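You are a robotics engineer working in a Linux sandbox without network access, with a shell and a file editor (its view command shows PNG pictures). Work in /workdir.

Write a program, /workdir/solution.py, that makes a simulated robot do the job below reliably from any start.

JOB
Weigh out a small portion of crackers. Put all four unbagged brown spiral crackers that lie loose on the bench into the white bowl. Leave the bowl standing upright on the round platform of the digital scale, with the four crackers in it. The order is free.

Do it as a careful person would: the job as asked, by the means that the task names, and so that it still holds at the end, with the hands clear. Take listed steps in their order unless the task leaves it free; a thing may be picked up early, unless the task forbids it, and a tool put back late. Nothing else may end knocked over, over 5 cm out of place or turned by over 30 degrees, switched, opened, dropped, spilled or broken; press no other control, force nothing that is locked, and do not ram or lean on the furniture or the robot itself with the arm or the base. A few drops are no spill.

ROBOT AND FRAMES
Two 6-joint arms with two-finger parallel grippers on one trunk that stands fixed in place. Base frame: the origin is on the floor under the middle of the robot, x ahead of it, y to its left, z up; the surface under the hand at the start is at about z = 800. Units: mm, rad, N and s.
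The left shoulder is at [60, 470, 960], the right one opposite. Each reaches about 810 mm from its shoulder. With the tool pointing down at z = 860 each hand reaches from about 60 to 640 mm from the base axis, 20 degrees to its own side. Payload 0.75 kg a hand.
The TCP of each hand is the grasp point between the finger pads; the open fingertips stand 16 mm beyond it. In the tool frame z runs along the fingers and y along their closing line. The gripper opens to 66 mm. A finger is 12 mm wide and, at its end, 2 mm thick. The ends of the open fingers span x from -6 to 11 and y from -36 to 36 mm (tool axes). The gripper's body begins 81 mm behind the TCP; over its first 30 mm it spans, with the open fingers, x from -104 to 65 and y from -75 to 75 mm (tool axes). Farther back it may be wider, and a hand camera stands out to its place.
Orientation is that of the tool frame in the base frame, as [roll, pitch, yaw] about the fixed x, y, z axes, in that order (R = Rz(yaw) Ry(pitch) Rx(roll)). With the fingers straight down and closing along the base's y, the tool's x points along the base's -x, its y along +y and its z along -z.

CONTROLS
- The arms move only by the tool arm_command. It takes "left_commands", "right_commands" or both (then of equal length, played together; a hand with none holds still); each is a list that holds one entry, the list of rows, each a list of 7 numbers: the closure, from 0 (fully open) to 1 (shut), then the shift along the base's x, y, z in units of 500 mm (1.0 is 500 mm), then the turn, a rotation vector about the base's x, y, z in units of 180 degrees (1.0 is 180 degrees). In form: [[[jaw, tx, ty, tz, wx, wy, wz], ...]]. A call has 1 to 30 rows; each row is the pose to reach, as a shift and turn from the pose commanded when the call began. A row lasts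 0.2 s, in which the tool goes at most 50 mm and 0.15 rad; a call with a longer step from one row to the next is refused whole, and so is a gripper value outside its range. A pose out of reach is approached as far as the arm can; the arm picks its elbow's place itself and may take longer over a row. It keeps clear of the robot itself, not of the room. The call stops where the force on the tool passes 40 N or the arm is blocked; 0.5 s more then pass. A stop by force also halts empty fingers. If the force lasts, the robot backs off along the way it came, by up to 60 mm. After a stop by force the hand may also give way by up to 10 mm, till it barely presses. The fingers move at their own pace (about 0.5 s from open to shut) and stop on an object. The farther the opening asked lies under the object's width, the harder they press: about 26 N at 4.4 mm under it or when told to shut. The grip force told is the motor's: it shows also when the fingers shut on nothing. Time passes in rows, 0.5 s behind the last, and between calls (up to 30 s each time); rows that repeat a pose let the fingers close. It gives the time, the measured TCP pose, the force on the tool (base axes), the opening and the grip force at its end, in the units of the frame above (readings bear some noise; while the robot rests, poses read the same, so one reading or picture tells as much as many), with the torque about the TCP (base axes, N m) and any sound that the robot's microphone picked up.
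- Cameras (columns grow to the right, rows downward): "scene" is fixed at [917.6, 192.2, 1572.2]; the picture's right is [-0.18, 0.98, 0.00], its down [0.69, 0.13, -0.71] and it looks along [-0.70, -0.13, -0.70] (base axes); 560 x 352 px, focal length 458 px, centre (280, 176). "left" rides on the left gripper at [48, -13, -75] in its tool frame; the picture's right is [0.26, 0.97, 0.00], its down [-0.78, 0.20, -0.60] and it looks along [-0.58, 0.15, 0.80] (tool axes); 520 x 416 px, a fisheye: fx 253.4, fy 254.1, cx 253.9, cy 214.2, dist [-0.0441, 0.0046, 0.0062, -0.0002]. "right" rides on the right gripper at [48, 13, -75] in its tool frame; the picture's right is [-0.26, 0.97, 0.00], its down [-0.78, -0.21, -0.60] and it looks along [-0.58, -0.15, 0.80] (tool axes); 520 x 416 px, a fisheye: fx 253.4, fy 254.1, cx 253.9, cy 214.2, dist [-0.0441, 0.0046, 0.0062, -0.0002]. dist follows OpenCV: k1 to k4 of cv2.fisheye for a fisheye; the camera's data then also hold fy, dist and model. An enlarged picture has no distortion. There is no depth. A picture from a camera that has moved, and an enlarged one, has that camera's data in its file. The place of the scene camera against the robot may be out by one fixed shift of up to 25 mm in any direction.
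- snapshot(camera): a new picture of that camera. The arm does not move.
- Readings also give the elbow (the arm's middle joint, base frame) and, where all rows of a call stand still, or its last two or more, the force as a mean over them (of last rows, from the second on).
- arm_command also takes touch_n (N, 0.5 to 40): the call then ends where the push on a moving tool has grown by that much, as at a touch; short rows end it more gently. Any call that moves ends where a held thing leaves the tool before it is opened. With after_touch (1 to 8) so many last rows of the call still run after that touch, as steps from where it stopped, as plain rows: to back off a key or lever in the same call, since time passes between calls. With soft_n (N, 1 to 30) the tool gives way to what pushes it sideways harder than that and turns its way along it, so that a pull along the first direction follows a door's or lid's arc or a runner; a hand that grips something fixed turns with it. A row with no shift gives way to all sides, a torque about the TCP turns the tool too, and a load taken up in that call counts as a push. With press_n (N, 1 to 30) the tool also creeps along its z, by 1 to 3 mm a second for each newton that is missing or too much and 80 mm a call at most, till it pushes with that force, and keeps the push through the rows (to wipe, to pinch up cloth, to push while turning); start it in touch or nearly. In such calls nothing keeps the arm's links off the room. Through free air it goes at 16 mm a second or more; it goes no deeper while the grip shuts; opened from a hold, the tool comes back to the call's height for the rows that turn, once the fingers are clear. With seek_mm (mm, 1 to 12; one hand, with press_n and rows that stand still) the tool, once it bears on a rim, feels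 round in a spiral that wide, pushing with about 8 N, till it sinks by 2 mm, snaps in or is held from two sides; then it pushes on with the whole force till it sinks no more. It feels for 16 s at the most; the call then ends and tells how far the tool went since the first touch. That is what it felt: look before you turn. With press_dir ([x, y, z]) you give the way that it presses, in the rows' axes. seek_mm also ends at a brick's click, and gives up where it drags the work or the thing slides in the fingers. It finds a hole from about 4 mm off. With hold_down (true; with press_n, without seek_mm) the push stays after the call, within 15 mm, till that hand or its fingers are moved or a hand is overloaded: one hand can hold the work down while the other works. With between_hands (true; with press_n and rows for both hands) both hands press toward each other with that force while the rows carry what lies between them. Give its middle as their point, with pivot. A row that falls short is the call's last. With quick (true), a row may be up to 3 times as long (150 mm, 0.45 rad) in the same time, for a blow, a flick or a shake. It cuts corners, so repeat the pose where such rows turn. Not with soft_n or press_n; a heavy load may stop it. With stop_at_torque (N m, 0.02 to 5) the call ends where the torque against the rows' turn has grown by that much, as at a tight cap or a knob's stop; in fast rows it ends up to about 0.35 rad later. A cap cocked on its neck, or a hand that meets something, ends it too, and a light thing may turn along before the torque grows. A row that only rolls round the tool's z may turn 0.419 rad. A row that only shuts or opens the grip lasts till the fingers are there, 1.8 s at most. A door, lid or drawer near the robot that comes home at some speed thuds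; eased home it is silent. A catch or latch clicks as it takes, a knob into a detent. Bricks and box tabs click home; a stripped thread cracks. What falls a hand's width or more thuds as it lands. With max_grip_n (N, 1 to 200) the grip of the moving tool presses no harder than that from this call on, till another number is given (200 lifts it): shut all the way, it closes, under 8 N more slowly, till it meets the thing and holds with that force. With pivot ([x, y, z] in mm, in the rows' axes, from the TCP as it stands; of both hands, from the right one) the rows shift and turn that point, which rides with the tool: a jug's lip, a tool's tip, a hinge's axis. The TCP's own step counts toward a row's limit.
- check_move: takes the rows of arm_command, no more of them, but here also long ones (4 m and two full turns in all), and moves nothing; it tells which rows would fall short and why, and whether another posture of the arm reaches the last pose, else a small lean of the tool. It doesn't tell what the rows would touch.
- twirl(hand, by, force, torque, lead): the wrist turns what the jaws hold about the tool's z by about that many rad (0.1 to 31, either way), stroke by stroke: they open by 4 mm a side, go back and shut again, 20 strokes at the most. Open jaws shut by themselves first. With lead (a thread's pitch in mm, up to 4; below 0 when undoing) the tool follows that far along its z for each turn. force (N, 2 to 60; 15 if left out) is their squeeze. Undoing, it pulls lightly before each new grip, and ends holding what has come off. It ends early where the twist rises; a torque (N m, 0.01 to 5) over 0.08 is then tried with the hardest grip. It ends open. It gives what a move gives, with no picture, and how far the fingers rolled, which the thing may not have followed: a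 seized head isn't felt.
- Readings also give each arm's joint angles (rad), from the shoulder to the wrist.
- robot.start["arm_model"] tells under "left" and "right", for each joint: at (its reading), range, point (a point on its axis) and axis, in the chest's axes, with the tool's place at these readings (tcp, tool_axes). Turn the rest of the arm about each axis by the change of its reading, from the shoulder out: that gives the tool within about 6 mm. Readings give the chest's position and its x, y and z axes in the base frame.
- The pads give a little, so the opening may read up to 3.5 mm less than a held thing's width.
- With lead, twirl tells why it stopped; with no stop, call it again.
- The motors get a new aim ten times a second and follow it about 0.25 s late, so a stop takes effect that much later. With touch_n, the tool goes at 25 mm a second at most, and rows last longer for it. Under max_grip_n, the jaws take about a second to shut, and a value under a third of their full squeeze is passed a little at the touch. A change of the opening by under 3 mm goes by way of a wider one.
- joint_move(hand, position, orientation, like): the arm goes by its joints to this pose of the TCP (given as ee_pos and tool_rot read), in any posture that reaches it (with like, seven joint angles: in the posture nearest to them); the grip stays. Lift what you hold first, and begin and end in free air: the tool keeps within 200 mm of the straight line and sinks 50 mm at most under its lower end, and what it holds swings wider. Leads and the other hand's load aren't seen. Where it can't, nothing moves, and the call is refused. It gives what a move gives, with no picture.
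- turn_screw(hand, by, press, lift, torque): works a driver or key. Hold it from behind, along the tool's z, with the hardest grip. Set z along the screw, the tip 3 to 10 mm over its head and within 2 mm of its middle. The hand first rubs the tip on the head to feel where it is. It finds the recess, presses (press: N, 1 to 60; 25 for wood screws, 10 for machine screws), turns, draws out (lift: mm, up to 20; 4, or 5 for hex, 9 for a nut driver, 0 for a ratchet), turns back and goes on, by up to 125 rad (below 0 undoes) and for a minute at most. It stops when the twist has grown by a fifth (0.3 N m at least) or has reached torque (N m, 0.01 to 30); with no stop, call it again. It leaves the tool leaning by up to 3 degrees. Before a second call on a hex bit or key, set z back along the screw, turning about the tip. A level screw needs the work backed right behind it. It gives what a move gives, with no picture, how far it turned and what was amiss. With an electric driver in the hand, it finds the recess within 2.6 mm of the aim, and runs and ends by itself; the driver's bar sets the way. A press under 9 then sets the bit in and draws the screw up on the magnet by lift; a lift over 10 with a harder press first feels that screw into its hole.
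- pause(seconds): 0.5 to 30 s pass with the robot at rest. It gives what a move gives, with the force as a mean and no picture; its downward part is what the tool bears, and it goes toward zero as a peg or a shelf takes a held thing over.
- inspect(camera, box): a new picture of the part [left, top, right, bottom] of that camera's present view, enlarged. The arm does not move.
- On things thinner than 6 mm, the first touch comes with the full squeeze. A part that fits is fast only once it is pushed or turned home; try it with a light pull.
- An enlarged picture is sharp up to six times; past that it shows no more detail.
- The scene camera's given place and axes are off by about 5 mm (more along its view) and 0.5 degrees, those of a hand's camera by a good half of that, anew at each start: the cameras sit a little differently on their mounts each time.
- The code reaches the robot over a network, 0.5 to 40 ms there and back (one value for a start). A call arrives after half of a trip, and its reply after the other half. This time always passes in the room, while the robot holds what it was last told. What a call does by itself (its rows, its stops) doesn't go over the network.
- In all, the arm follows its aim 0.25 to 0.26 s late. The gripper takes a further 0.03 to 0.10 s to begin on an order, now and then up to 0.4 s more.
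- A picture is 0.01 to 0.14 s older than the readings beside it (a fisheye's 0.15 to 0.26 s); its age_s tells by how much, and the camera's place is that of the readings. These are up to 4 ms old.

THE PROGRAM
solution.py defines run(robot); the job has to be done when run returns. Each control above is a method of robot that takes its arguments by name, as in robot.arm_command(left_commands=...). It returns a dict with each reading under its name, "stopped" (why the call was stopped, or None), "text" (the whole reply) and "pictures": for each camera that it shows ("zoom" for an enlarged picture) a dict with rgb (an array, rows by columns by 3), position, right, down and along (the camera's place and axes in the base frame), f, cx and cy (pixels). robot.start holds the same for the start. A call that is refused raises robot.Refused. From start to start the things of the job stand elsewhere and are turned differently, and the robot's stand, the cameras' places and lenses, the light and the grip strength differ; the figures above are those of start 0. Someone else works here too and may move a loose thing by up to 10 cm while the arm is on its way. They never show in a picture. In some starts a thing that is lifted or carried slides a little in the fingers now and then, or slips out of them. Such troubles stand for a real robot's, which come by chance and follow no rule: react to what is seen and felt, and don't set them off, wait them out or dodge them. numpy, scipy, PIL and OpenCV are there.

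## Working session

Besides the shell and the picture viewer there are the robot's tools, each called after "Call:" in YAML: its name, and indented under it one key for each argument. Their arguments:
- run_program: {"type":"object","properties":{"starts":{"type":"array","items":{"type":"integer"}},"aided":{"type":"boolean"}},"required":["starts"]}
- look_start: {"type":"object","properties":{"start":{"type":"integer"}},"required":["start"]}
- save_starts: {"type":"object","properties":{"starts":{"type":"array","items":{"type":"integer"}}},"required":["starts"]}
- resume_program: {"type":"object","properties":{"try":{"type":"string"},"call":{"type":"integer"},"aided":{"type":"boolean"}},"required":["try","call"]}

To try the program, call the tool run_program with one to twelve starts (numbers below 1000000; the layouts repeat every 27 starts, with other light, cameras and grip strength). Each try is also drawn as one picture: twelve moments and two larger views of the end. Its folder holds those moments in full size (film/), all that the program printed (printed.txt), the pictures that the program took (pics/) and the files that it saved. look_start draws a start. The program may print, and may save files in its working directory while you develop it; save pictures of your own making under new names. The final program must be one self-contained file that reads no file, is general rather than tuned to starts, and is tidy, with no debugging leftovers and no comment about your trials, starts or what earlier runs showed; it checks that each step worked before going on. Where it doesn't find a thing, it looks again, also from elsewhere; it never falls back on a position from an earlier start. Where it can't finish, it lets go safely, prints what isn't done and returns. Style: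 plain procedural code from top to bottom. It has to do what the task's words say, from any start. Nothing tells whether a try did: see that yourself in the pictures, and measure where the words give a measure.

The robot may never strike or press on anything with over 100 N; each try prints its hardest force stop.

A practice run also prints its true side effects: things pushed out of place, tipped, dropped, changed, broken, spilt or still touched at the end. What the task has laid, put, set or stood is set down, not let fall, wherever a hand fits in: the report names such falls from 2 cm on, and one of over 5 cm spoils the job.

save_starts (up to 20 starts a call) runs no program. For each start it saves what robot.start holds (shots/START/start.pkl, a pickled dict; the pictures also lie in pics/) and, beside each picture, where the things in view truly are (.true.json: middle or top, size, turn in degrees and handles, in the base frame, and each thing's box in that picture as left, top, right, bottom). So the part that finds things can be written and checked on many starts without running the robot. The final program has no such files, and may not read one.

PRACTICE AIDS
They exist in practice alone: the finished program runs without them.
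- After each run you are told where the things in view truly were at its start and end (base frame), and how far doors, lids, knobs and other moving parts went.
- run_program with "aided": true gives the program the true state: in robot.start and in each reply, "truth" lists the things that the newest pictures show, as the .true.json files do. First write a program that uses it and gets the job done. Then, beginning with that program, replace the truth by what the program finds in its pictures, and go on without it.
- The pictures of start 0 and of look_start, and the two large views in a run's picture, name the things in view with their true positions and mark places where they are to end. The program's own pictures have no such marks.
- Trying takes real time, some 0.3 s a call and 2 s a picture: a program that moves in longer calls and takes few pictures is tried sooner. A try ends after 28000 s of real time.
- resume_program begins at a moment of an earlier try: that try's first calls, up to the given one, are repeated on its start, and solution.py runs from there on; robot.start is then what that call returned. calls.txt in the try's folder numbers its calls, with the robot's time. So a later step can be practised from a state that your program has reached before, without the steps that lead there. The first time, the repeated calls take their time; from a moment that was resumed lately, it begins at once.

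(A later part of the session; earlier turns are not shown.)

```bash
cd /workdir/dev; cat p3_pose.py; cat p4_motion.py
```

```text
# ---------------------------------------------------------------- poses

def wrap(angle):
    return (angle + np.pi) % (2 * np.pi) - np.pi


def direction(angle):
    return np.stack([np.cos(angle), np.sin(angle), np.zeros_like(angle)], -1)


def apart(a, b):
    """Distance as seen from above."""
    return np.linalg.norm(a[..., :2] - b[..., :2], axis=-1)


def bearing(hand, point):
    return np.arctan2(point[..., 1] - SHOULDER[hand][1], point[..., 0] - SHOULDER[hand][0])


def rotation(pose):
    return (Rotation.from_rotvec(pose[..., 3:] * [1, 1, 0])
            * Rotation.from_rotvec(pose[..., 3:] * [0, 0, 1]) * DOWN)


def as_pose(hand, position, turn):
    axis = np.cross([0, 0, -1], turn.apply([0, 0, 1]))
    sine = np.clip(np.linalg.norm(axis), 1e-9, 1)
    lean = axis * np.arcsin(sine) / sine
    yaw = (Rotation.from_rotvec(-lean) * turn * DOWN.inv()).as_rotvec()[2]
    ahead = bearing(hand, position)
    return np.r_[position, lean[:2], ahead + wrap(yaw - ahead)]


def shifted(pose, shift):
    pose = pose.copy()
    pose[..., :3] += shift
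    return pose


def backed(pose, distance):
    """The pose drawn back along the fingers."""
    return shifted(pose, rotation(pose).apply([0, 0, -distance]))


def swung(hand, pose, angle):
    """The pose after the shoulder alone has raised the arm by this angle."""
    turn = Rotation.from_rotvec(angle * direction(bearing(hand, backed(pose, WRIST)) - np.pi / 2))
    return as_pose(hand, SHOULDER[hand] + turn.apply(pose[:3] - SHOULDER[hand]), turn * rotation(pose))


def tip_poses(points, yaws, leans, towards):
    """Poses with the fingertips at the points, the fingers leaning so far towards these bearings."""
    poses = np.zeros((len(yaws), 6))
    poses[:, :3] = points
    poses[:, 3:] = np.column_stack([leans * np.sin(towards), -leans * np.cos(towards), yaws])
    return backed(poses, TIP)


def combinations(*values):
    return [grid.ravel() for grid in np.meshgrid(*values)]


# ---------------------------------------------------------------- where the hands truly are
# The readings are off by some degrees and millimetres. Each hand picture has an unknown error (turn
# about the TCP, shift); the errors are fitted so that the pictures agree with each other and with the
# bench, under the belief that similar postures have similar errors.

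def read_pose(w, hand):
    turn = Rotation.from_euler("xyz", w["read"][hand + "_tool_rot"])
    return as_pose(hand, np.array(w["read"][hand + "_ee_pos"], float), turn)


def posture(w, hand):
    """The joint angles, and how errors of the joints, of the whole hand and of its camera move the view."""
    model, angles = w["robot"].start["arm_model"][hand], np.array(w["read"][hand + "_joint angles"])
    turn, origin, points, axes = np.eye(3), np.array(w["read"]["chest position"], float), [], []
    for axis, point, change in zip(np.array(model["axis"]), np.array(model["point"]), angles - model["at"]):
        if axis.any():
            points.append(origin + turn @ point)
            axes.append(turn @ axis)
            joint = Rotation.from_rotvec(axis * change).as_matrix()
            origin, turn = origin + turn @ (point - joint @ point), turn @ joint
    pose = read_pose(w, hand)
    joints = np.hstack([axes, np.cross(axes, pose[:3] - points)]).T
    effects = np.hstack([joints, np.eye(6), np.kron(np.eye(2), rotation(pose).as_matrix())])
    return {"side": SIDE[hand], "angles": angles, "effects": effects, "tcp": pose[:3], "order": w["looks"]}


def error_covariance(first, second, with_mount=True):
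    def pair(key):
        return np.array([p[key] for p in first])[:, None] - np.array([p[key] for p in second])[None]

    def variances(joints, turn, shift, mount_turn=0.0, mount_shift=0.0):
        rest = np.repeat([np.radians(turn), shift, np.radians(mount_turn), mount_shift], 3)
        return np.r_[np.radians(joints), rest] ** 2

    unlike = (pair("angles") ** 2).sum(2, keepdims=True)
    fixed = variances([1.5, 0.7, 1.0, 3.0, 2.5, 1.5], 0.8, 1.5, 0.3 * with_mount, 2.0 * with_mount)
    slow = variances([0.2, 0.2, 0.2, 0.6, 0.6, 0.4], 0.7, 1.0) * np.exp(-unlike / 2)
    play = variances([0.1, 0.07, 0.07, 0.3, 0.2, 0.2], 0.3, 0.5) * np.exp(-unlike / 0.2)
    total = (fixed + slow + play * 0.7 ** abs(pair("order"))[..., None]) * (pair("side") == 0)[..., None]
    blocks = np.einsum("aik,abk,bjk->aibj", [p["effects"] for p in first], total,
                       [p["effects"] for p in second], optimize=True)
    return blocks.reshape(6 * len(first), 6 * len(second))


def pose_error(w, hand, with_mount):
    if not w["views"]:
        return np.zeros(6)
    return error_covariance([posture(w, hand)], w["views"], with_mount) @ w["weights"]


def true_pose(w, hand):
    pose, error = read_pose(w, hand), pose_error(w, hand, False)
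    return as_pose(hand, pose[:3] + error[3:], Rotation.from_rotvec(error[:3]) * rotation(pose))


def corrected(pic, error):
    """The picture with its camera moved from where it was read by this error."""
    read, turn = pic["as_read"], Rotation.from_rotvec(error[:3]).as_matrix()
    return dict(pic, position=pic["tcp"] + error[3:] + turn @ (read["position"] - pic["tcp"]),
                **{name: turn @ read[name] for name in ("right", "down", "along")})


def add_view(w, hand, pic):
    """Links a picture to earlier ones by shared features and by the crackers on the bench."""
    mask = cv2.erode(pic["clear"], disc(4))
    keys, codes = cv2.SIFT_create(600, contrastThreshold=0.02).detectAndCompute(
        cv2.cvtColor(pic["rgb"], cv2.COLOR_RGB2GRAY), mask)
    if len(keys) < 10:
        return
    error = pose_error(w, hand, True)
    guess = corrected(pic, error)
    marks = [c["middle"] for c in loose_crackers(w, guess) if c["whole"] and c["middle"][2] < BENCH + 5]
    to_read = camera_axes(pic) @ camera_axes(guess).T
    view = dict(posture(w, hand), eye=pic["position"], along=pic["along"], codes=codes,
                rays=fisheye_rays(pic, np.array([key.pt for key in keys]) - 0.25),
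                marks=[(mark, to_read @ (mark - guess["position"])) for mark in marks])
    views, new = w["views"], len(w["views"])
    unlike = [np.linalg.norm(v["eye"] - view["eye"]) + 150 * np.linalg.norm(v["along"] - view["along"])
              for v in views]
    for old in np.argsort(unlike)[:8]:
        if np.linalg.norm(views[old]["eye"] - view["eye"]) > 20:
            for best, next_best in cv2.BFMatcher().knnMatch(views[old]["codes"], codes, k=2):
                if best.distance < 0.7 * next_best.distance:
                    w["features"].append([old, new, *views[old]["rays"][best.queryIdx], *view["rays"][best.trainIdx]])
        w["marks"] += [[old, new, *old_ray, *ray] for old_mark, old_ray in views[old]["marks"]
                       for mark, ray in view["marks"] if apart(old_mark, mark) < 30]
    pic["view"] = new
    w["errors"] = np.vstack([w["errors"], error])
    views.append(view)
    fit_errors(w)


def feature_misfit(eyes, rays):
    """By how many pixels two lines of sight miss each other."""
    normals = [np.cross(eyes[1] - eyes[0], ray) for ray in rays]
    size = np.sqrt(sum((n ** 2).sum(1, keepdims=True) for n in normals)) + 1e-9
    return 250 * (normals[0] * rays[1]).sum(1, keepdims=True) / size


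def mark_misfit(eyes, rays):
    """How far apart two lines of sight to one cracker meet the bench, against what is to be expected."""
    hits = [at_level(eye, eye + ray, BENCH + CRACKER_HEIGHT / 2) for eye, ray in zip(eyes, rays)]
    slant = sum(np.linalg.norm(ray, axis=1, keepdims=True) / abs(ray[:, 2:]) for ray in rays)
    return (hits[0] - hits[1])[:, :2] / (0.7 * slant)


def fit_errors(w):
    views, errors = w["views"], w["errors"]
    tcps, eyes = (np.array([view[key] for view in views]) for key in ("tcp", "eye"))
    unit = np.array([0.004] * 3 + [1.0] * 3)
    belief = np.linalg.inv(error_covariance(views, views) + np.diag(np.tile((0.15 * unit) ** 2, len(views))))
    prior = belief.copy()
    for first in np.unique([view["side"] for view in views], return_index=True)[1]:
        prior[6 * first + 3:6 * first + 6, 6 * first + 3:6 * first + 6] += np.eye(3) / 4.5 ** 2

    def misfits(misfit, links, nudge):
        ends = [links[:, k].astype(int) for k in (0, 1)]
        moved = [errors + nudge[:6], errors + nudge[6:]]
        turns = [Rotation.from_rotvec(error[:, :3]) for error in moved]
        return misfit([(tcps + moved[k][:, 3:] + turns[k].apply(eyes - tcps))[ends[k]] for k in (0, 1)],
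                      [np.einsum("nij,nj->ni", turns[k].as_matrix()[ends[k]], links[:, 2 + 3 * k:5 + 3 * k])
                       for k in (0, 1)])

    kinds = [(misfit, np.array(w[key])) for misfit, key in ((feature_misfit, "features"), (mark_misfit, "marks"))
             if w[key]]
    for tolerance in (10, 5, 2.5, 1.5, 1.2, 1.2):
        matrix, vector = prior.copy(), prior @ errors.ravel()
        for misfit, links in kinds:
            miss = misfits(misfit, links, np.zeros(12))
            slopes = np.stack([(misfits(misfit, links, nudge) - miss) / nudge.sum()
                               for nudge in np.diag(np.tile(0.01 * unit, 2))], -1)
            trust = 1.2 / tolerance / (1 + (miss ** 2).sum(1, keepdims=True) / (2 * tolerance ** 2))
            columns = (6 * links[:, :2, None].astype(int) + np.arange(6)).reshape(-1, 1, 12)
            system = sparse.csr_matrix(((slopes * trust[..., None]).ravel(),
                                        np.broadcast_to(columns, slopes.shape).ravel(),
                                        12 * np.arange(miss.size + 1)), shape=(miss.size, errors.size))
            matrix += (system.T @ system).toarray()
            vector += system.T @ (miss * trust).ravel()
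        errors -= np.linalg.solve(matrix, vector).reshape(-1, 6)
    w["weights"] = belief @ errors.ravel()


# ---------------------------------------------------------------- room and reach

def finger_points(gap, side):
    """Points on the edges of one finger, in the tool frame."""
    return np.array([[x, side * (gap / 2 + out), z] for z in np.linspace(TIP, -81, 13)
                     for grown in [min((TIP - z) / 58, 1)]
                     for x in (-6 - 11 * grown, 0, 7 + 19 * grown) for out in (0, 3 + 22 * grown)])


def wrist_and_elbow(hand, poses):
    wrist = backed(poses, WRIST)[:, :3]
    span = wrist - SHOULDER[hand]
    length = np.linalg.norm(span, axis=1)
    rise = np.arcsin(span[:, 2] / length) + np.arccos(np.minimum(length / (2 * LINK), 1))
    upper = direction(bearing(hand, wrist)) * np.cos(rise)[:, None] + np.outer(np.sin(rise), [0, 0, 1])
    return wrist, SHOULDER[hand] + LINK * upper


def reachable(hand, poses):
    wrist, elbow = wrist_and_elbow(hand, poses)
    straight = ((wrist - elbow) * (poses[:, :3] - wrist)).sum(1) / (LINK * WRIST)
    return ((np.linalg.norm(wrist - SHOULDER[hand], axis=1) < REACH) & (apart(wrist, SHOULDER[hand]) > 165)
            & (straight < 0.9) & (abs(poses[:, 5] - bearing(hand, wrist)) < 2.3))


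def raised(hand, pose, z):
    """The pose lifted to z, and drawn in as far as the arm's length asks."""
    pose = shifted(pose, [0, 0, max(z - pose[2], 0)])
    wrist = backed(pose, WRIST)[:3]
    limit = np.sqrt(REACH ** 2 - (wrist[2] - SHOULDER[hand][2]) ** 2)
    return shifted(pose, -direction(bearing(hand, wrist)) * max(apart(wrist, SHOULDER[hand]) - limit, 0))


def outside(*excesses):
    """Signed distance to a shape, from how far a point lies beyond each of its bounds."""
    excess = np.stack(np.broadcast_arrays(*excesses))
    return np.linalg.norm(np.maximum(excess, 0), axis=0) + np.minimum(excess.max(0), 0)


def on_scale(w, points):
    """Points in the scale's own axes: from the platform's middle towards the panel, and across."""
    return (points - w["platform"]) @ direction(w["panel"] + np.array([0, np.pi / 2])).T


def beside_scale(w, points):
    local = on_scale(w, points)
    return outside(abs(local[..., 0] - 30) - 85, abs(local[..., 1]) - 52) - 10


def room(w, hand, poses, gap, bowl="solid", crackers=()):
    """For each pose, the least distance from hand and forearm to the things, less a margin for each."""
    body = ([[x, y, -93, 16] for x in (-17, 17) for y in np.linspace(-62, 62, 7)]
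            + [[-77, 0, -112, 36], [48, -13 * SIDE[hand], -82, 17]] + [[0, 0, z, 42] for z in (-135, -165, -200)])
    fingers = np.vstack([finger_points(gap, side) for side in (1, -1)])
    local = np.vstack([fingers, np.array(body)[:, :3]])
    wrist, elbow = wrist_and_elbow(hand, poses)
    forearm = wrist[:, None] + np.linspace(0.15, 1, 6)[:, None] * (elbow - wrist)[:, None]
    points = np.einsum("nij,kj->nki", rotation(poses).as_matrix(), local) + poses[:, None, :3]
    points = np.concatenate([points, forearm], 1)
    radii = np.r_[np.zeros(len(fingers)), np.array(body)[:, 3], np.full(6, 40)]
    z = points[..., 2]
    gaps = [np.full(z.shape, 200.0)]
    if w["jar"] is not None:
        out = apart(points, w["jar"])
        gaps += [outside(out - LID_RADIUS, abs(z - LID_LEVEL - 5) - 20) - 18,
                 outside(out - JAR_RADIUS, z - LID_LEVEL) - 8]
    if w["platform"] is not None:
        gaps += [outside(beside_scale(w, points) - 2, z - SCALE_TOP),
                 outside(apart(points, w["platform"]) - PLATFORM_RADIUS - 2, z - PLATFORM_TOP)]
        gaps += [outside(apart(on_scale(w, points), key) - 16, z - SCALE_TOP - 12) for key in SCALE_KEYS]
    if w["bowl"] is not None and bowl != "held":
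        out = apart(points, w["bowl"]) - np.interp(z - w["bowl"][2], *BOWL_WALL)
        gaps.append(outside(out if bowl == "solid" else abs(out + 1.5) - 1.5, z - w["bowl"][2] - BOWL_HEIGHT) - 4)
    gaps += [outside(apart(points, middle) - 27, z - middle[2] - 15) for middle in crackers]
    return (np.min(gaps, axis=0) - radii).min(1)


def pose_costs(w, hand, poses, backs, gap, **things):
    """How cramped each pose and the way to it along the fingers is; infinite where it can't be done."""
    usable = np.all([reachable(hand, backed(poses, back)) for back in backs], axis=0)
    costs = np.full(len(poses), np.inf)
    if usable.any():
        least = np.min([room(w, hand, backed(poses[usable], back), gap, **things) for back in backs], axis=0)
        costs[usable] = np.where(least > -3, (np.maximum(12 - least, 0) / 4) ** 2, np.inf)
    return costs + 0.3 * (poses[:, 5] - bearing(hand, poses)) ** 2


# ---------------------------------------------------------------- moving

def send(w, hand, poses, **options):
    """Plays poses as rows. Raises RuntimeError if the call is stopped."""
    w["active"], start = hand, w["aim"][hand]
    rows = np.column_stack([np.full(len(poses), 1 - w["gap"][hand] / OPEN), (poses[:, :3] - start[:3]) / 500,
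                            (rotation(poses) * rotation(start).inv()).as_rotvec() / np.pi])
    w["read"] = w["robot"].arm_command(**{hand + "_commands": [rows.tolist()]}, **options)
    if w["read"]["stopped"]:
        w["aim"][hand] = read_pose(w, hand)
        raise RuntimeError(w["read"]["stopped"])
    w["aim"][hand] = poses[-1]


def drive(w, hand, change, stride):
    """Changes the commanded pose, easing in and out, by about stride mm a row."""
    count = int(np.ceil(max(np.linalg.norm(change[:3]) / stride,
                            (np.linalg.norm(change[3:5]) + abs(change[5])) / 0.1, 1)))
    share = np.arange(1, count + 1) / count
    share = np.r_[share - 0.4 * np.sin(2 * np.pi * share) / (2 * np.pi), 1]
    poses = w["aim"][hand] + np.outer(share, change)
    for first in range(0, len(poses), 20):
        send(w, hand, poses[first:first + 20])


def move(w, hand, goal, stride=32.0):
    """Goes to a pose, to within the joints' lag."""
    drive(w, hand, goal + read_pose(w, hand) - true_pose(w, hand) - w["aim"][hand], stride)


def home_in(w, hand, goal, stride=12.0):
    """Goes by what is still missing, which takes the lag out once the joints keep their direction."""
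    drive(w, hand, goal - true_pose(w, hand), stride)


def rise(w, hand, z, stride):
    """Lifts the hand till it truly is at this height."""
    goal = raised(hand, true_pose(w, hand), z)
    for _ in range(4):
        if true_pose(w, hand)[2] < z - 4:
            home_in(w, hand, goal, stride)


def travel(w, hand, goal, stride=32.0):
    """Goes to a pose by the lowest route that has room."""
    here = true_pose(w, hand)
    routes = [[goal]]
    for z in np.linspace(max(here[2], goal[2]), max(here[2], goal[2], HIGH), 4):
        up, over = raised(hand, here, z), raised(hand, goal, z)
        middle = (up[:3] + over[:3]) / 2
        turning = [raised(hand, np.r_[middle, end[3:]], z) for end in (up, over)]
        routes += [[up, over, goal], [up, *turning, over, goal]]
    gap = w["read"][hand + "_finger_gap"]
    enough = min(room(w, hand, np.array([here, goal]), gap).min() - 1, 15)
    least = [room(w, hand, np.vstack([np.linspace(a, b, 20) for a, b in zip([here] + route, route)]), gap).min()
             for route in routes]
    for pose in routes[np.argmax(np.minimum(least, enough))]:
        if not np.allclose(pose, here, rtol=0, atol=[3, 3, 3, 0.02, 0.02, 0.02]):
            move(w, hand, pose, stride)
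            here = pose


def set_gap(w, hand, gap, **options):
    w["gap"][hand] = min(gap, OPEN)
    send(w, hand, np.tile(w["aim"][hand], (3, 1)), **options)
    return w["read"][hand + "_finger_gap"]


def touch_down(w, hand, goal):
    """Sinks on to a pose till the hand stops following, then takes the load off; says whether it was borne."""
    for height in (14, 7):
        home_in(w, hand, shifted(goal, [0, 0, height]), 5.0)
    lags, frictions = [read_pose(w, hand)[2] - w["aim"][hand][2]], []
    while true_pose(w, hand)[2] > goal[2] - 14 and len(lags) < 45:
        send(w, hand, np.tile(shifted(w["aim"][hand], [0, 0, -1.5]), (3, 1)))
        lags.append(read_pose(w, hand)[2] - w["aim"][hand][2])
        force = w["read"].get(hand + "_mean force", w["read"][hand + "_wrist_force"])[2]
        friction = max(np.median(frictions), 5.5) if frictions else 8.5
        if lags[-1] - min(lags[-4:]) > 1.2 and force > friction + 3.5:
            send(w, hand, np.tile(shifted(w["aim"][hand], [0, 0, lags[-1] - min(lags[-6:])]), (3, 1)))
            return True
        if lags[-1] - lags[-2] < 0.4:
            frictions.append(force)
    return False


def park(w, hand):
    rest = np.array([250, 420 * SIDE[hand], HIGH + 15, 0, 0, -0.2 * SIDE[hand]])
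    if np.linalg.norm((true_pose(w, hand) - rest)[:3]) > 40:
        travel(w, hand, rest)
```

```bash
cd /workdir/dev; cat p5_job.py
```

```text
# ---------------------------------------------------------------- looking

def clear_of_fingers(w, hand, pic):
    """The part of a hand picture that shows the room."""
    clear = np.zeros(pic["rgb"].shape[:2], np.uint8)
    cv2.circle(clear, (int(pic["cx"]), int(pic["cy"])), int(pic["f"]), 1, -1)
    pose = read_pose(w, hand)
    rail = np.array([[x, y, -81] for x in (-30, 25) for y in np.linspace(-75, 75, 9)])
    for part in [finger_points(w["read"][hand + "_finger_gap"], side) for side in (1, -1)] + [rail]:
        outline = project(pic, pose[:3] + rotation(pose).apply(part))
        cv2.fillConvexPoly(clear, cv2.convexHull(outline.astype(np.int32)), 0)
    return cv2.erode(clear, disc(3))


def loose_crackers(w, pic):
    """The crackers in a picture that aren't in the bowl, each at the height of what it lies on."""
    eye, loose = pic["position"], []
    for cracker in find_crackers(pic):
        middle, ground = cracker["middle"], BENCH
        if w["bowl"] is not None:
            if apart(at_level(eye, middle, w["bowl"][2] + BOWL_HEIGHT), w["bowl"]) < BOWL_RADIUS:
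                continue
        if w["platform"] is not None:
            if apart(at_level(eye, middle, PLATFORM_TOP), w["platform"]) < PLATFORM_RADIUS:
                ground = PLATFORM_TOP
            elif beside_scale(w, at_level(eye, middle, SCALE_TOP)) < 0:
                ground = SCALE_TOP
        points = at_level(eye, cracker["points"], ground + CRACKER_HEIGHT / 2)
        loose.append(dict(cracker, points=points, middle=points.mean(0)))
    return loose


def locate_bowl(w, pic, within=135.0):
    """Updates the middle of the bowl's foot, on the bench or on the platform; says whether it was seen."""
    score, rim = find_ring(pic, BOWL_RADIUS, BENCH + BOWL_HEIGHT, w["bowl"], within)
    if w["platform"] is not None:
        score, rim = max((score, rim), find_ring(pic, BOWL_RADIUS, PLATFORM_TOP + BOWL_HEIGHT, w["platform"], 60),
                         key=lambda found: found[0])
    if score > 0.45:
        w["bowl"] = rim - [0, 0, BOWL_HEIGHT]
    return score > 0.45


def locate_scale(w, pic):
    """Updates the platform's middle and the way to the panel, if it has moved or this view is as close as any."""
    bowl = None if w["bowl"] is None else at_level(pic["position"], w["bowl"] + [0, 0, 40], PLATFORM_TOP)
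    score, platform = find_ring(pic, PLATFORM_RADIUS, PLATFORM_TOP, w["platform"], 135.0, bowl)
    red, panel = find_red_key(pic, platform)
    distance = np.linalg.norm(platform - pic["position"])
    if score > 0.5 and red > 0.12 and (w["platform"] is None or apart(platform, w["platform"]) > 25
                                       or distance < 1.15 * w["scale_seen_from"]):
        w.update(platform=platform, panel=panel, scale_seen_from=distance)


def look(w, hand):
    """A new hand picture with the camera's true place."""
    pic = w["robot"].snapshot(camera=hand)["pictures"][hand]
    pic = dict(pic, as_read=pic, tcp=read_pose(w, hand)[:3], clear=clear_of_fingers(w, hand, pic))
    if w["gap"][hand] > 0:
        w["looks"] += 1
        add_view(w, hand, pic)
    return corrected(pic, pose_error(w, hand, True))


def scene(w):
    return w["robot"].snapshot(camera="scene")["pictures"]["scene"]


def note_things(w, pic):
    """Brings the places of the bowl, the scale and the loose crackers up to date from a view from above."""
    locate_bowl(w, pic)
    locate_scale(w, pic)
    fresh = loose_crackers(w, pic)
    w["loose"] = fresh + [old for old in w["loose"] if nearest_cracker(fresh, old["middle"], 45) is None
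                          and not shows_bare(w, pic, old["middle"])]
    return fresh


def nearest_cracker(crackers, place, within):
    close = [cracker for cracker in crackers if apart(cracker["middle"], place) < within]
    return min(close, key=lambda cracker: apart(cracker["middle"], place), default=None)


def shows_bare(w, pic, place):
    """Whether the picture shows that no cracker lies at this place."""
    colours, seen, _ = top_view(pic, place[2], 3.0, (place[:2] - 24, place[:2] + 24))
    hidden = w["bowl"] is not None and apart(
        at_level(pic["position"], place, w["bowl"][2] + BOWL_HEIGHT), w["bowl"]) < BOWL_RADIUS + 20
    return seen.all() and not hidden and np.mean(colours[..., 1] < 0.45) < 0.1


def look_at(w, hand, point, distance):
    """Points the fingers at a place from that far and takes a picture; after a setback, from another side."""
    ahead = bearing(hand, point)
    yaws, leans, towards = combinations(ahead + np.arange(-1.5, 1.6, 0.5), np.arange(0, 0.95, 0.1),
                                        ahead + np.arange(-3, 4) * np.pi / 3)
    poses = backed(tip_poses(point, yaws, leans, towards), distance)
    costs = pose_costs(w, hand, poses, [0], OPEN + 20) + 8 * leans ** 2
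    costs += (yaws - ahead - (0, 1, -1)[w["setbacks"] % 3]) ** 2
    if not np.isfinite(costs.min()):
        raise RuntimeError(f"the {hand} hand can't get a view of {np.round(point)}")
    park(w, OTHER[hand])
    travel(w, hand, poses[costs.argmin()])
    return look(w, hand)


def survey(w, wide):
    """Looks over the bench afresh with the scene camera, then with each hand from several high places."""
    stations = [(260, 170, 0.0), (400, 190, -0.5), (390, 370, 0.0)]
    if wide:
        stations += [(330, 590, 0.5), (480, 400, -1.2), (330, 100, -1.8), (200, 60, -0.6)]
        for hand in SIDE:
            park(w, hand)
    pics = [scene(w)]
    w.update(loose=[], bowl=None)
    note_things(w, pics[0])
    for hand in SIDE:
        rise(w, hand, HIGH - 5, 32.0)
        for x, y, yaw in stations:
            travel(w, hand, np.array([x, y * SIDE[hand], HIGH, 0, 0, yaw * SIDE[hand]]))
            pics.append(look(w, hand))
        park(w, hand)
        pics.append(look(w, hand))
    pics = [corrected(pic, w["errors"][pic["view"]]) if "view" in pic else pic for pic in pics]
    for pic in pics[1:]:
        note_things(w, pic)
    w["jar"] = find_jar(pics)


# ---------------------------------------------------------------- the crackers

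def plan_grasp(w, hand, cracker):
    """The cheapest pose across the cracker's narrow side with both fingertips level: cost, pose and lean."""
    middle = cracker["middle"]
    yaws, leans = combinations(bearing(hand, middle) + np.arange(-2.2, 2.25, 0.1), np.arange(-0.72, 0.73, 0.08))
    across = (cracker["points"] - middle) @ direction(yaws + np.pi / 2).T
    along = (cracker["points"] - middle) @ direction(yaws).T
    strip = np.where(abs(along) < 10, across, 0)
    widths = np.ptp(across, axis=0)
    points = middle + direction(yaws + np.pi / 2) * ((strip.max(0) + strip.min(0)) / 2)[:, None]
    points += direction(yaws) * np.clip(15 * leans, -4, 4)[:, None]
    points[:, 2] = middle[2] - CRACKER_HEIGHT / 2 + 6 * abs(np.sin(leans))
    poses = tip_poses(points, yaws, leans, yaws)
    others = [other["middle"] for other in w["loose"] if 35 < apart(other["middle"], middle) < 120]
    costs = pose_costs(w, hand, poses, [1, 40, 80], OPEN, crackers=others)
    costs += (widths - widths.min()) / 3 + np.maximum(np.ptp(strip, axis=0) - 52, 0) + 14 * leans ** 2
    for place, yaw in w["missed"]:
        costs += 5 * (apart(place, middle) < 30) * (abs(np.sin(yaws - yaw)) < 0.3)
    return costs.min(), poses[costs.argmin()], leans[costs.argmin()]


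def plan_release(w, hand, held_lean, gap):
    """The cheapest pose that holds a cracker just over those in the bowl: cost, pose and the way in from the rim."""
    ahead = bearing(hand, w["bowl"])
    yaws, leans, aside = combinations(ahead + np.arange(-2.0, 2.1, 0.25), np.arange(-0.64, 0.65, 0.08), [0, 6, 12])
    points = w["bowl"] + direction(yaws) * (aside * np.sign(leans))[:, None]
    pile = BOWL_FLOOR + 6 + 4.5 * min(w["in_bowl"], CRACKERS - 1)
    points[:, 2] += pile + 25 * abs(np.sin(leans - held_lean))
    poses = tip_poses(points, yaws, leans, yaws)
    costs = pose_costs(w, hand, poses, [0, 30, 60, 90], gap + 10, bowl="hollow")
    costs += 12 * (leans - held_lean) ** 2 + 4 * leans ** 2 + aside / 8 + 0.3 * abs(yaws - w["aim"][hand][5])
    return costs.min(), poses[costs.argmin()], (BOWL_HEIGHT + 20 - pile) / np.cos(leans[costs.argmin()])


def hand_for_cracker(w, cracker):
    """The cost of bringing this cracker to the bowl, and the hand that does it best."""
    options = []
    for hand in SIDE:
        cost, _, lean = plan_grasp(w, hand, cracker)
        options.append((cost + plan_release(w, hand, lean, 45)[0] + apart(cracker["middle"], w["bowl"]) / 100, hand))
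    return min(options)


def forget_cracker(w, place):
    w["loose"] = [other for other in w["loose"] if apart(other["middle"], place) > 20]


def check_cracker_held(w, hand):
    if w["read"][hand + "_finger_gap"] < 20:
        raise RuntimeError("the cracker isn't held across its width")


def pick_cracker(w, hand, place):
    """Takes up the cracker near this place; returns the lean at which the hand holds it level."""
    forget_cracker(w, place)
    cracker = nearest_cracker(note_things(w, look_at(w, hand, place, 160)), place, 40)
    if cracker is None:
        raise RuntimeError("the cracker isn't where it was last seen")
    cost, grasp, lean = plan_grasp(w, hand, cracker)
    if not np.isfinite(cost):
        raise RuntimeError(f"the {hand} hand has no room at the cracker")
    travel(w, hand, backed(grasp, 80))
    place = cracker["middle"]
    for back in (55, 25):
        home_in(w, hand, backed(grasp, back))
        pic = look(w, hand)
        seen = nearest_cracker(loose_crackers(w, pic), place, 40) or {"middle": place}
        if apart(seen["middle"], place) > 14 or shows_bare(w, pic, place):
            raise RuntimeError("the cracker isn't under the hand")
        grasp, place = shifted(grasp, seen["middle"] - place), seen["middle"]
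    w["missed"].append((place, grasp[5]))
    if not touch_down(w, hand, grasp):
        raise RuntimeError("the fingers didn't meet the bench")
    touch = true_pose(w, hand)
    w["holding"] = ("cracker", touch)
    set_gap(w, hand, 0, max_grip_n=LIGHT_GRIP)
    check_cracker_held(w, hand)
    forget_cracker(w, cracker["middle"])
    rise(w, hand, touch[2] + 22, 10.0)
    check_cracker_held(w, hand)
    w["missed"].pop()
    return lean


def carry_cracker(w, hand, goal):
    """Keeps the cracker close over the bench as far as the way is free, then lifts it to the goal."""
    here = true_pose(w, hand)
    way = np.linspace(here, np.r_[goal[:2], here[2], goal[3:]], 40)
    gaps = room(w, hand, way, 45)
    free = np.logical_and.accumulate(gaps > np.minimum(np.maximum.accumulate(gaps) - 2, 40))
    if apart(way[free][-1], here) > 15:
        home_in(w, hand, way[free][-1], 22.0)
    up = raised(hand, way[free][-1], goal[2])
    way = np.vstack([np.linspace(way[free][-1], up, 10), np.linspace(up, goal, 20)])
    gaps = room(w, hand, way, 45)
    if gaps.min() < min(gaps[0], gaps[-1], 10) - 2:
        move(w, hand, backed(way[0], 80), 14.0)
        travel(w, hand, backed(goal, 30), 22.0)
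    rise(w, hand, goal[2], 18.0)
    home_in(w, hand, goal, 22.0)
    check_cracker_held(w, hand)


def brown_in_bowl(w, pic):
    """The area of cracker that shows on the bowl's floor."""
    colours, seen, places = top_view(pic, w["bowl"][2] + 12, 2.0, (w["bowl"][:2] - 60, w["bowl"][:2] + 60))
    red, _, blue = np.moveaxis(cv2.blur(colours, (5, 5)), 2, 0)
    return 4 * np.sum(seen & (apart(places, w["bowl"]) < 58) & (blue < 0.45) & (red > 1.15 * blue))


def check_bowl(w, hand):
    """Looks into the bowl and round it, and corrects the count of crackers in it."""
    pic = look_at(w, hand, w["bowl"], 180)
    if not locate_bowl(w, pic):
        w["bowl"] = None
        raise RuntimeError("the bowl isn't where it was last seen")
    note_things(w, pic)
    w["in_bowl"] = min(w["in_bowl"], max(CRACKERS - len(w["loose"]), 0)) if brown_in_bowl(w, pic) > 400 else 0


def lay_in_bowl(w, hand, held_lean):
    gap = w["read"][hand + "_finger_gap"]
    for _ in range(4):
        planned = w["bowl"]
        cost, release, way_in = plan_release(w, hand, held_lean, gap)
        if not np.isfinite(cost):
            raise RuntimeError(f"the {hand} hand can't reach into the bowl")
        carry_cracker(w, hand, backed(release, way_in))
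        if not locate_bowl(w, look(w, hand), 110) and not locate_bowl(w, look_at(w, hand, planned, 130)):
            locate_bowl(w, scene(w))
        elif apart(w["bowl"], planned) < 15:
            break
    else:
        raise RuntimeError("the bowl isn't under the hand")
    release = shifted(release, w["bowl"] - planned)
    for back in (way_in - 20, 16, 0):
        home_in(w, hand, backed(release, back), 9.0)
    check_cracker_held(w, hand)
    let_go(w, hand, 10)
    w["in_bowl"] += 1
    check_bowl(w, hand)


def let_go(w, hand, wider):
    """Opens the fingers by so much, draws them back and opens them fully."""
    set_gap(w, hand, w["read"][hand + "_finger_gap"] + wider)
    w["holding"] = None
    move(w, hand, backed(true_pose(w, hand), 100), 12.0)
    set_gap(w, hand, OPEN)


# ---------------------------------------------------------------- the bowl

def rim_poses(foot, sides, flips):
    """Poses that pinch the bowl's wall at these bearings from its middle, the fingers along the wall."""
    points = foot + direction(sides) * (np.interp(PINCH_HEIGHT, *BOWL_WALL) - 1) + [0, 0, PINCH_HEIGHT]
    return tip_poses(points, sides + flips, np.full(len(sides), WALL_SLOPE), sides + np.pi)


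def plan_carry(w, hand, goal):
    """The cheapest way to take the bowl by its rim and stand it at the goal: cost and the two poses."""
    turns, flips = combinations(np.arange(-1.8, 1.9, 0.2), [-np.pi / 2, -1.5 * np.pi])
    takes, leaves = (rim_poses(foot, bearing(hand, foot) + np.pi + turns, flips) for foot in (w["bowl"], goal))
    first, last = (pose_costs(w, hand, poses, [0, 40, 80], RIM_GAP, bowl="held")
                   + np.where(reachable(hand, shifted(poses, [0, 0, 60])), turns ** 2, np.inf)
                   for poses in (takes, leaves))
    costs = np.where(flips[:, None] == flips, first[:, None] + last + (takes[:, 5:] - leaves[:, 5]) ** 2, np.inf)
    take, leave = np.unravel_index(costs.argmin(), costs.shape)
    return costs.min(), takes[take], leaves[leave]


def hand_for_bowl(w, goal):
    """The cost of carrying the bowl to the goal, and the hand that does it best."""
    return min((plan_carry(w, hand, goal)[0], hand) for hand in SIDE)


def take_bowl(w, hand, goal):
    """Pinches the bowl's wall; returns the pose that will stand the bowl's middle at the goal."""
    check_bowl(w, hand)
    planned = w["bowl"]
    cost, take, leave = plan_carry(w, hand, goal)
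    if not np.isfinite(cost):
        raise RuntimeError(f"the {hand} hand can't carry the bowl there")
    travel(w, hand, backed(take, 100))
    home_in(w, hand, backed(take, 70))
    if not locate_bowl(w, look(w, hand), 110) or apart(w["bowl"], planned) > 15:
        raise RuntimeError("the bowl isn't under the hand")
    take = shifted(take, w["bowl"] - planned)
    w["gap"][hand] = RIM_GAP
    for back in (40, 14, 0):
        home_in(w, hand, backed(take, back), 9.0)
    w["holding"] = ("bowl", take)
    set_gap(w, hand, 0, max_grip_n=LIGHT_GRIP)
    if not 0.8 < set_gap(w, hand, 0, max_grip_n=FULL_GRIP) < 9:
        raise RuntimeError("the bowl's wall isn't between the fingers")
    score, rim = find_ring(look(w, hand), BOWL_RADIUS, w["bowl"][2] + BOWL_HEIGHT, w["bowl"], 18)
    if score > 0.22:
        w["bowl"] = rim - [0, 0, BOWL_HEIGHT]
    take = true_pose(w, hand)
    turn = Rotation.from_rotvec([0, 0, leave[5] - take[5]])
    return as_pose(hand, goal + turn.apply(take[:3] - w["bowl"]), turn * rotation(take))


def set_down(w, hand, pose, level):
    """Carries what the hand holds at this level to a pose, and lets go once it is borne there."""
    rise(w, hand, level, 10.0)
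    home_in(w, hand, raised(hand, pose, level), 18.0)
    if not touch_down(w, hand, pose):
        raise RuntimeError("nothing bears what was to be set down")
    let_go(w, hand, 22)


def stand_on_scale(w, hand):
    note_things(w, look_at(w, hand, w["platform"], 150))
    planned = w["platform"]
    leave = take_bowl(w, hand, planned)
    set_down(w, hand, shifted(leave, w["platform"] - planned), leave[2] + 20)
    w["bowl"] = w["platform"]
    check_bowl(w, hand)


def bowl_on_scale(w):
    return w["bowl"] is not None and w["bowl"][2] > BENCH + 1


def shift_bowl(w, cost_of):
    """Moves the bowl to a free place on the bench if that makes the next step much easier; says whether it did."""
    present = cost_of(w)
    if present < 12:
        return False
    nearest = min([w["bowl"][0], w["platform"][0] - 110] + [cracker["middle"][0] + 40 for cracker in w["loose"]])
    options = []
    for x, y in zip(*combinations(nearest + np.arange(0, 81, 40), np.arange(-160, 161, 40))):
        spot = np.array([x, y, BENCH])
        if beside_scale(w, spot) > BOWL_RADIUS + 20 and nearest_cracker(w["loose"], spot, 115) is None:
            cost, hand = hand_for_bowl(w, spot)
            options.append((cost + cost_of(dict(w, bowl=spot)) + apart(spot, w["bowl"]) / 100, hand, x, y))
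    if not options or not min(options)[0] + 4 < present:
        return False
    _, hand, x, y = min(options)
    spot = np.array([x, y, BENCH])
    leave = take_bowl(w, hand, spot)
    past_scale = beside_scale(w, np.linspace(w["bowl"], spot, 20)).min() < BOWL_RADIUS + 10
    set_down(w, hand, leave, leave[2] + 22 + past_scale * (PLATFORM_TOP - BENCH))
    w["bowl"] = spot
    check_bowl(w, hand)
    return True


# ---------------------------------------------------------------- the job

def recover(w):
    """Puts back what is still held, frees the hand and looks at where things have got to."""
    hand = w["active"]
    here = true_pose(w, hand)
    thing, taken_at = w["holding"] or (None, None)
    if thing and w["read"][hand + "_finger_gap"] > 0.8 and w["read"][hand + "_finger_force"] > 2:
        level = here[2]
        if thing == "cracker" and apart(here, taken_at) > 20:
            level = max(level, w["bowl"][2] + BOWL_HEIGHT + TIP + 25)
        set_down(w, hand, taken_at, level)
        here = taken_at
    elif thing or here[2] < BENCH + 130:
        let_go(w, hand, 22)
    if w["bowl"] is None or w["platform"] is None:
        return
    known = len(w["loose"])
    note_things(w, look_at(w, hand, np.r_[here[:2], BENCH], 200))
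    if thing == "cracker" and len(w["loose"]) <= known and apart(here, w["bowl"]) < BOWL_RADIUS + 30:
        w["in_bowl"] += 1
    if thing == "bowl":
        w["bowl"] = None


def next_step(w):
    """Does what comes next; returns False when nothing is left to do."""
    unseen = w["bowl"] is None or w["platform"] is None
    if unseen or not w["loose"] and w["in_bowl"] < CRACKERS and w["surveys"] < 3:
        w["surveys"] += 1
        survey(w, wide=w["surveys"] > 1)
        return w["surveys"] < 6
    for cracker in sorted(w["loose"], key=lambda cracker: apart(cracker["middle"], w["bowl"])):
        cost, hand = hand_for_cracker(w, cracker)
        if not bowl_on_scale(w) and hand_for_cracker(dict(w, bowl=w["platform"]), cracker)[0] < min(cost - 0.5, 12):
            continue
        if shift_bowl(w, lambda world: hand_for_cracker(world, cracker)[0]):
            return True
        if np.isfinite(cost):
            lay_in_bowl(w, hand, pick_cracker(w, hand, cracker["middle"]))
            return True
    if bowl_on_scale(w) and apart(w["bowl"], w["platform"]) < CENTRED:
        return False
    if not shift_bowl(w, lambda world: hand_for_bowl(world, w["platform"])[0]):
        stand_on_scale(w, hand_for_bowl(w, w["platform"])[1])
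    return True


def attempt(action, w, *arguments):
    """Runs an action; a setback is printed and gives None."""
    try:
        return action(w, *arguments)
    except (RuntimeError, w["robot"].Refused) as setback:
        print("Setback:", setback)
        w["setbacks"] += 1


def run(robot):
    w = {"robot": robot, "read": robot.start, "gap": {hand: OPEN for hand in SIDE}, "active": "left",
         "holding": None, "looks": 0, "views": [], "features": [], "marks": [], "errors": np.zeros((0, 6)),
         "bowl": None, "platform": None, "jar": None, "loose": [], "in_bowl": 0,
         "missed": [], "setbacks": 0, "surveys": 0}
    w["aim"] = {hand: read_pose(w, hand) for hand in SIDE}
    for _ in range(30):
        more = attempt(next_step, w)
        if more is False:
            break
        if more is None:
            attempt(recover, w)
        if w["holding"]:
            attempt(recover, w)
        if w["holding"]:
            attempt(let_go, w, w["active"], 22)
    for hand in SIDE:
        attempt(park, w, hand)
    if w["in_bowl"] < CRACKERS:
        print(f"Not done: only {w['in_bowl']} of the {CRACKERS} crackers are known to be in the bowl.")
    if not bowl_on_scale(w):
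        print("Not done: the bowl isn't seen standing on the scale's platform.")
    elif w["in_bowl"] == CRACKERS:
        print("Done: the bowl stands on the scale with the four crackers in it.")
```

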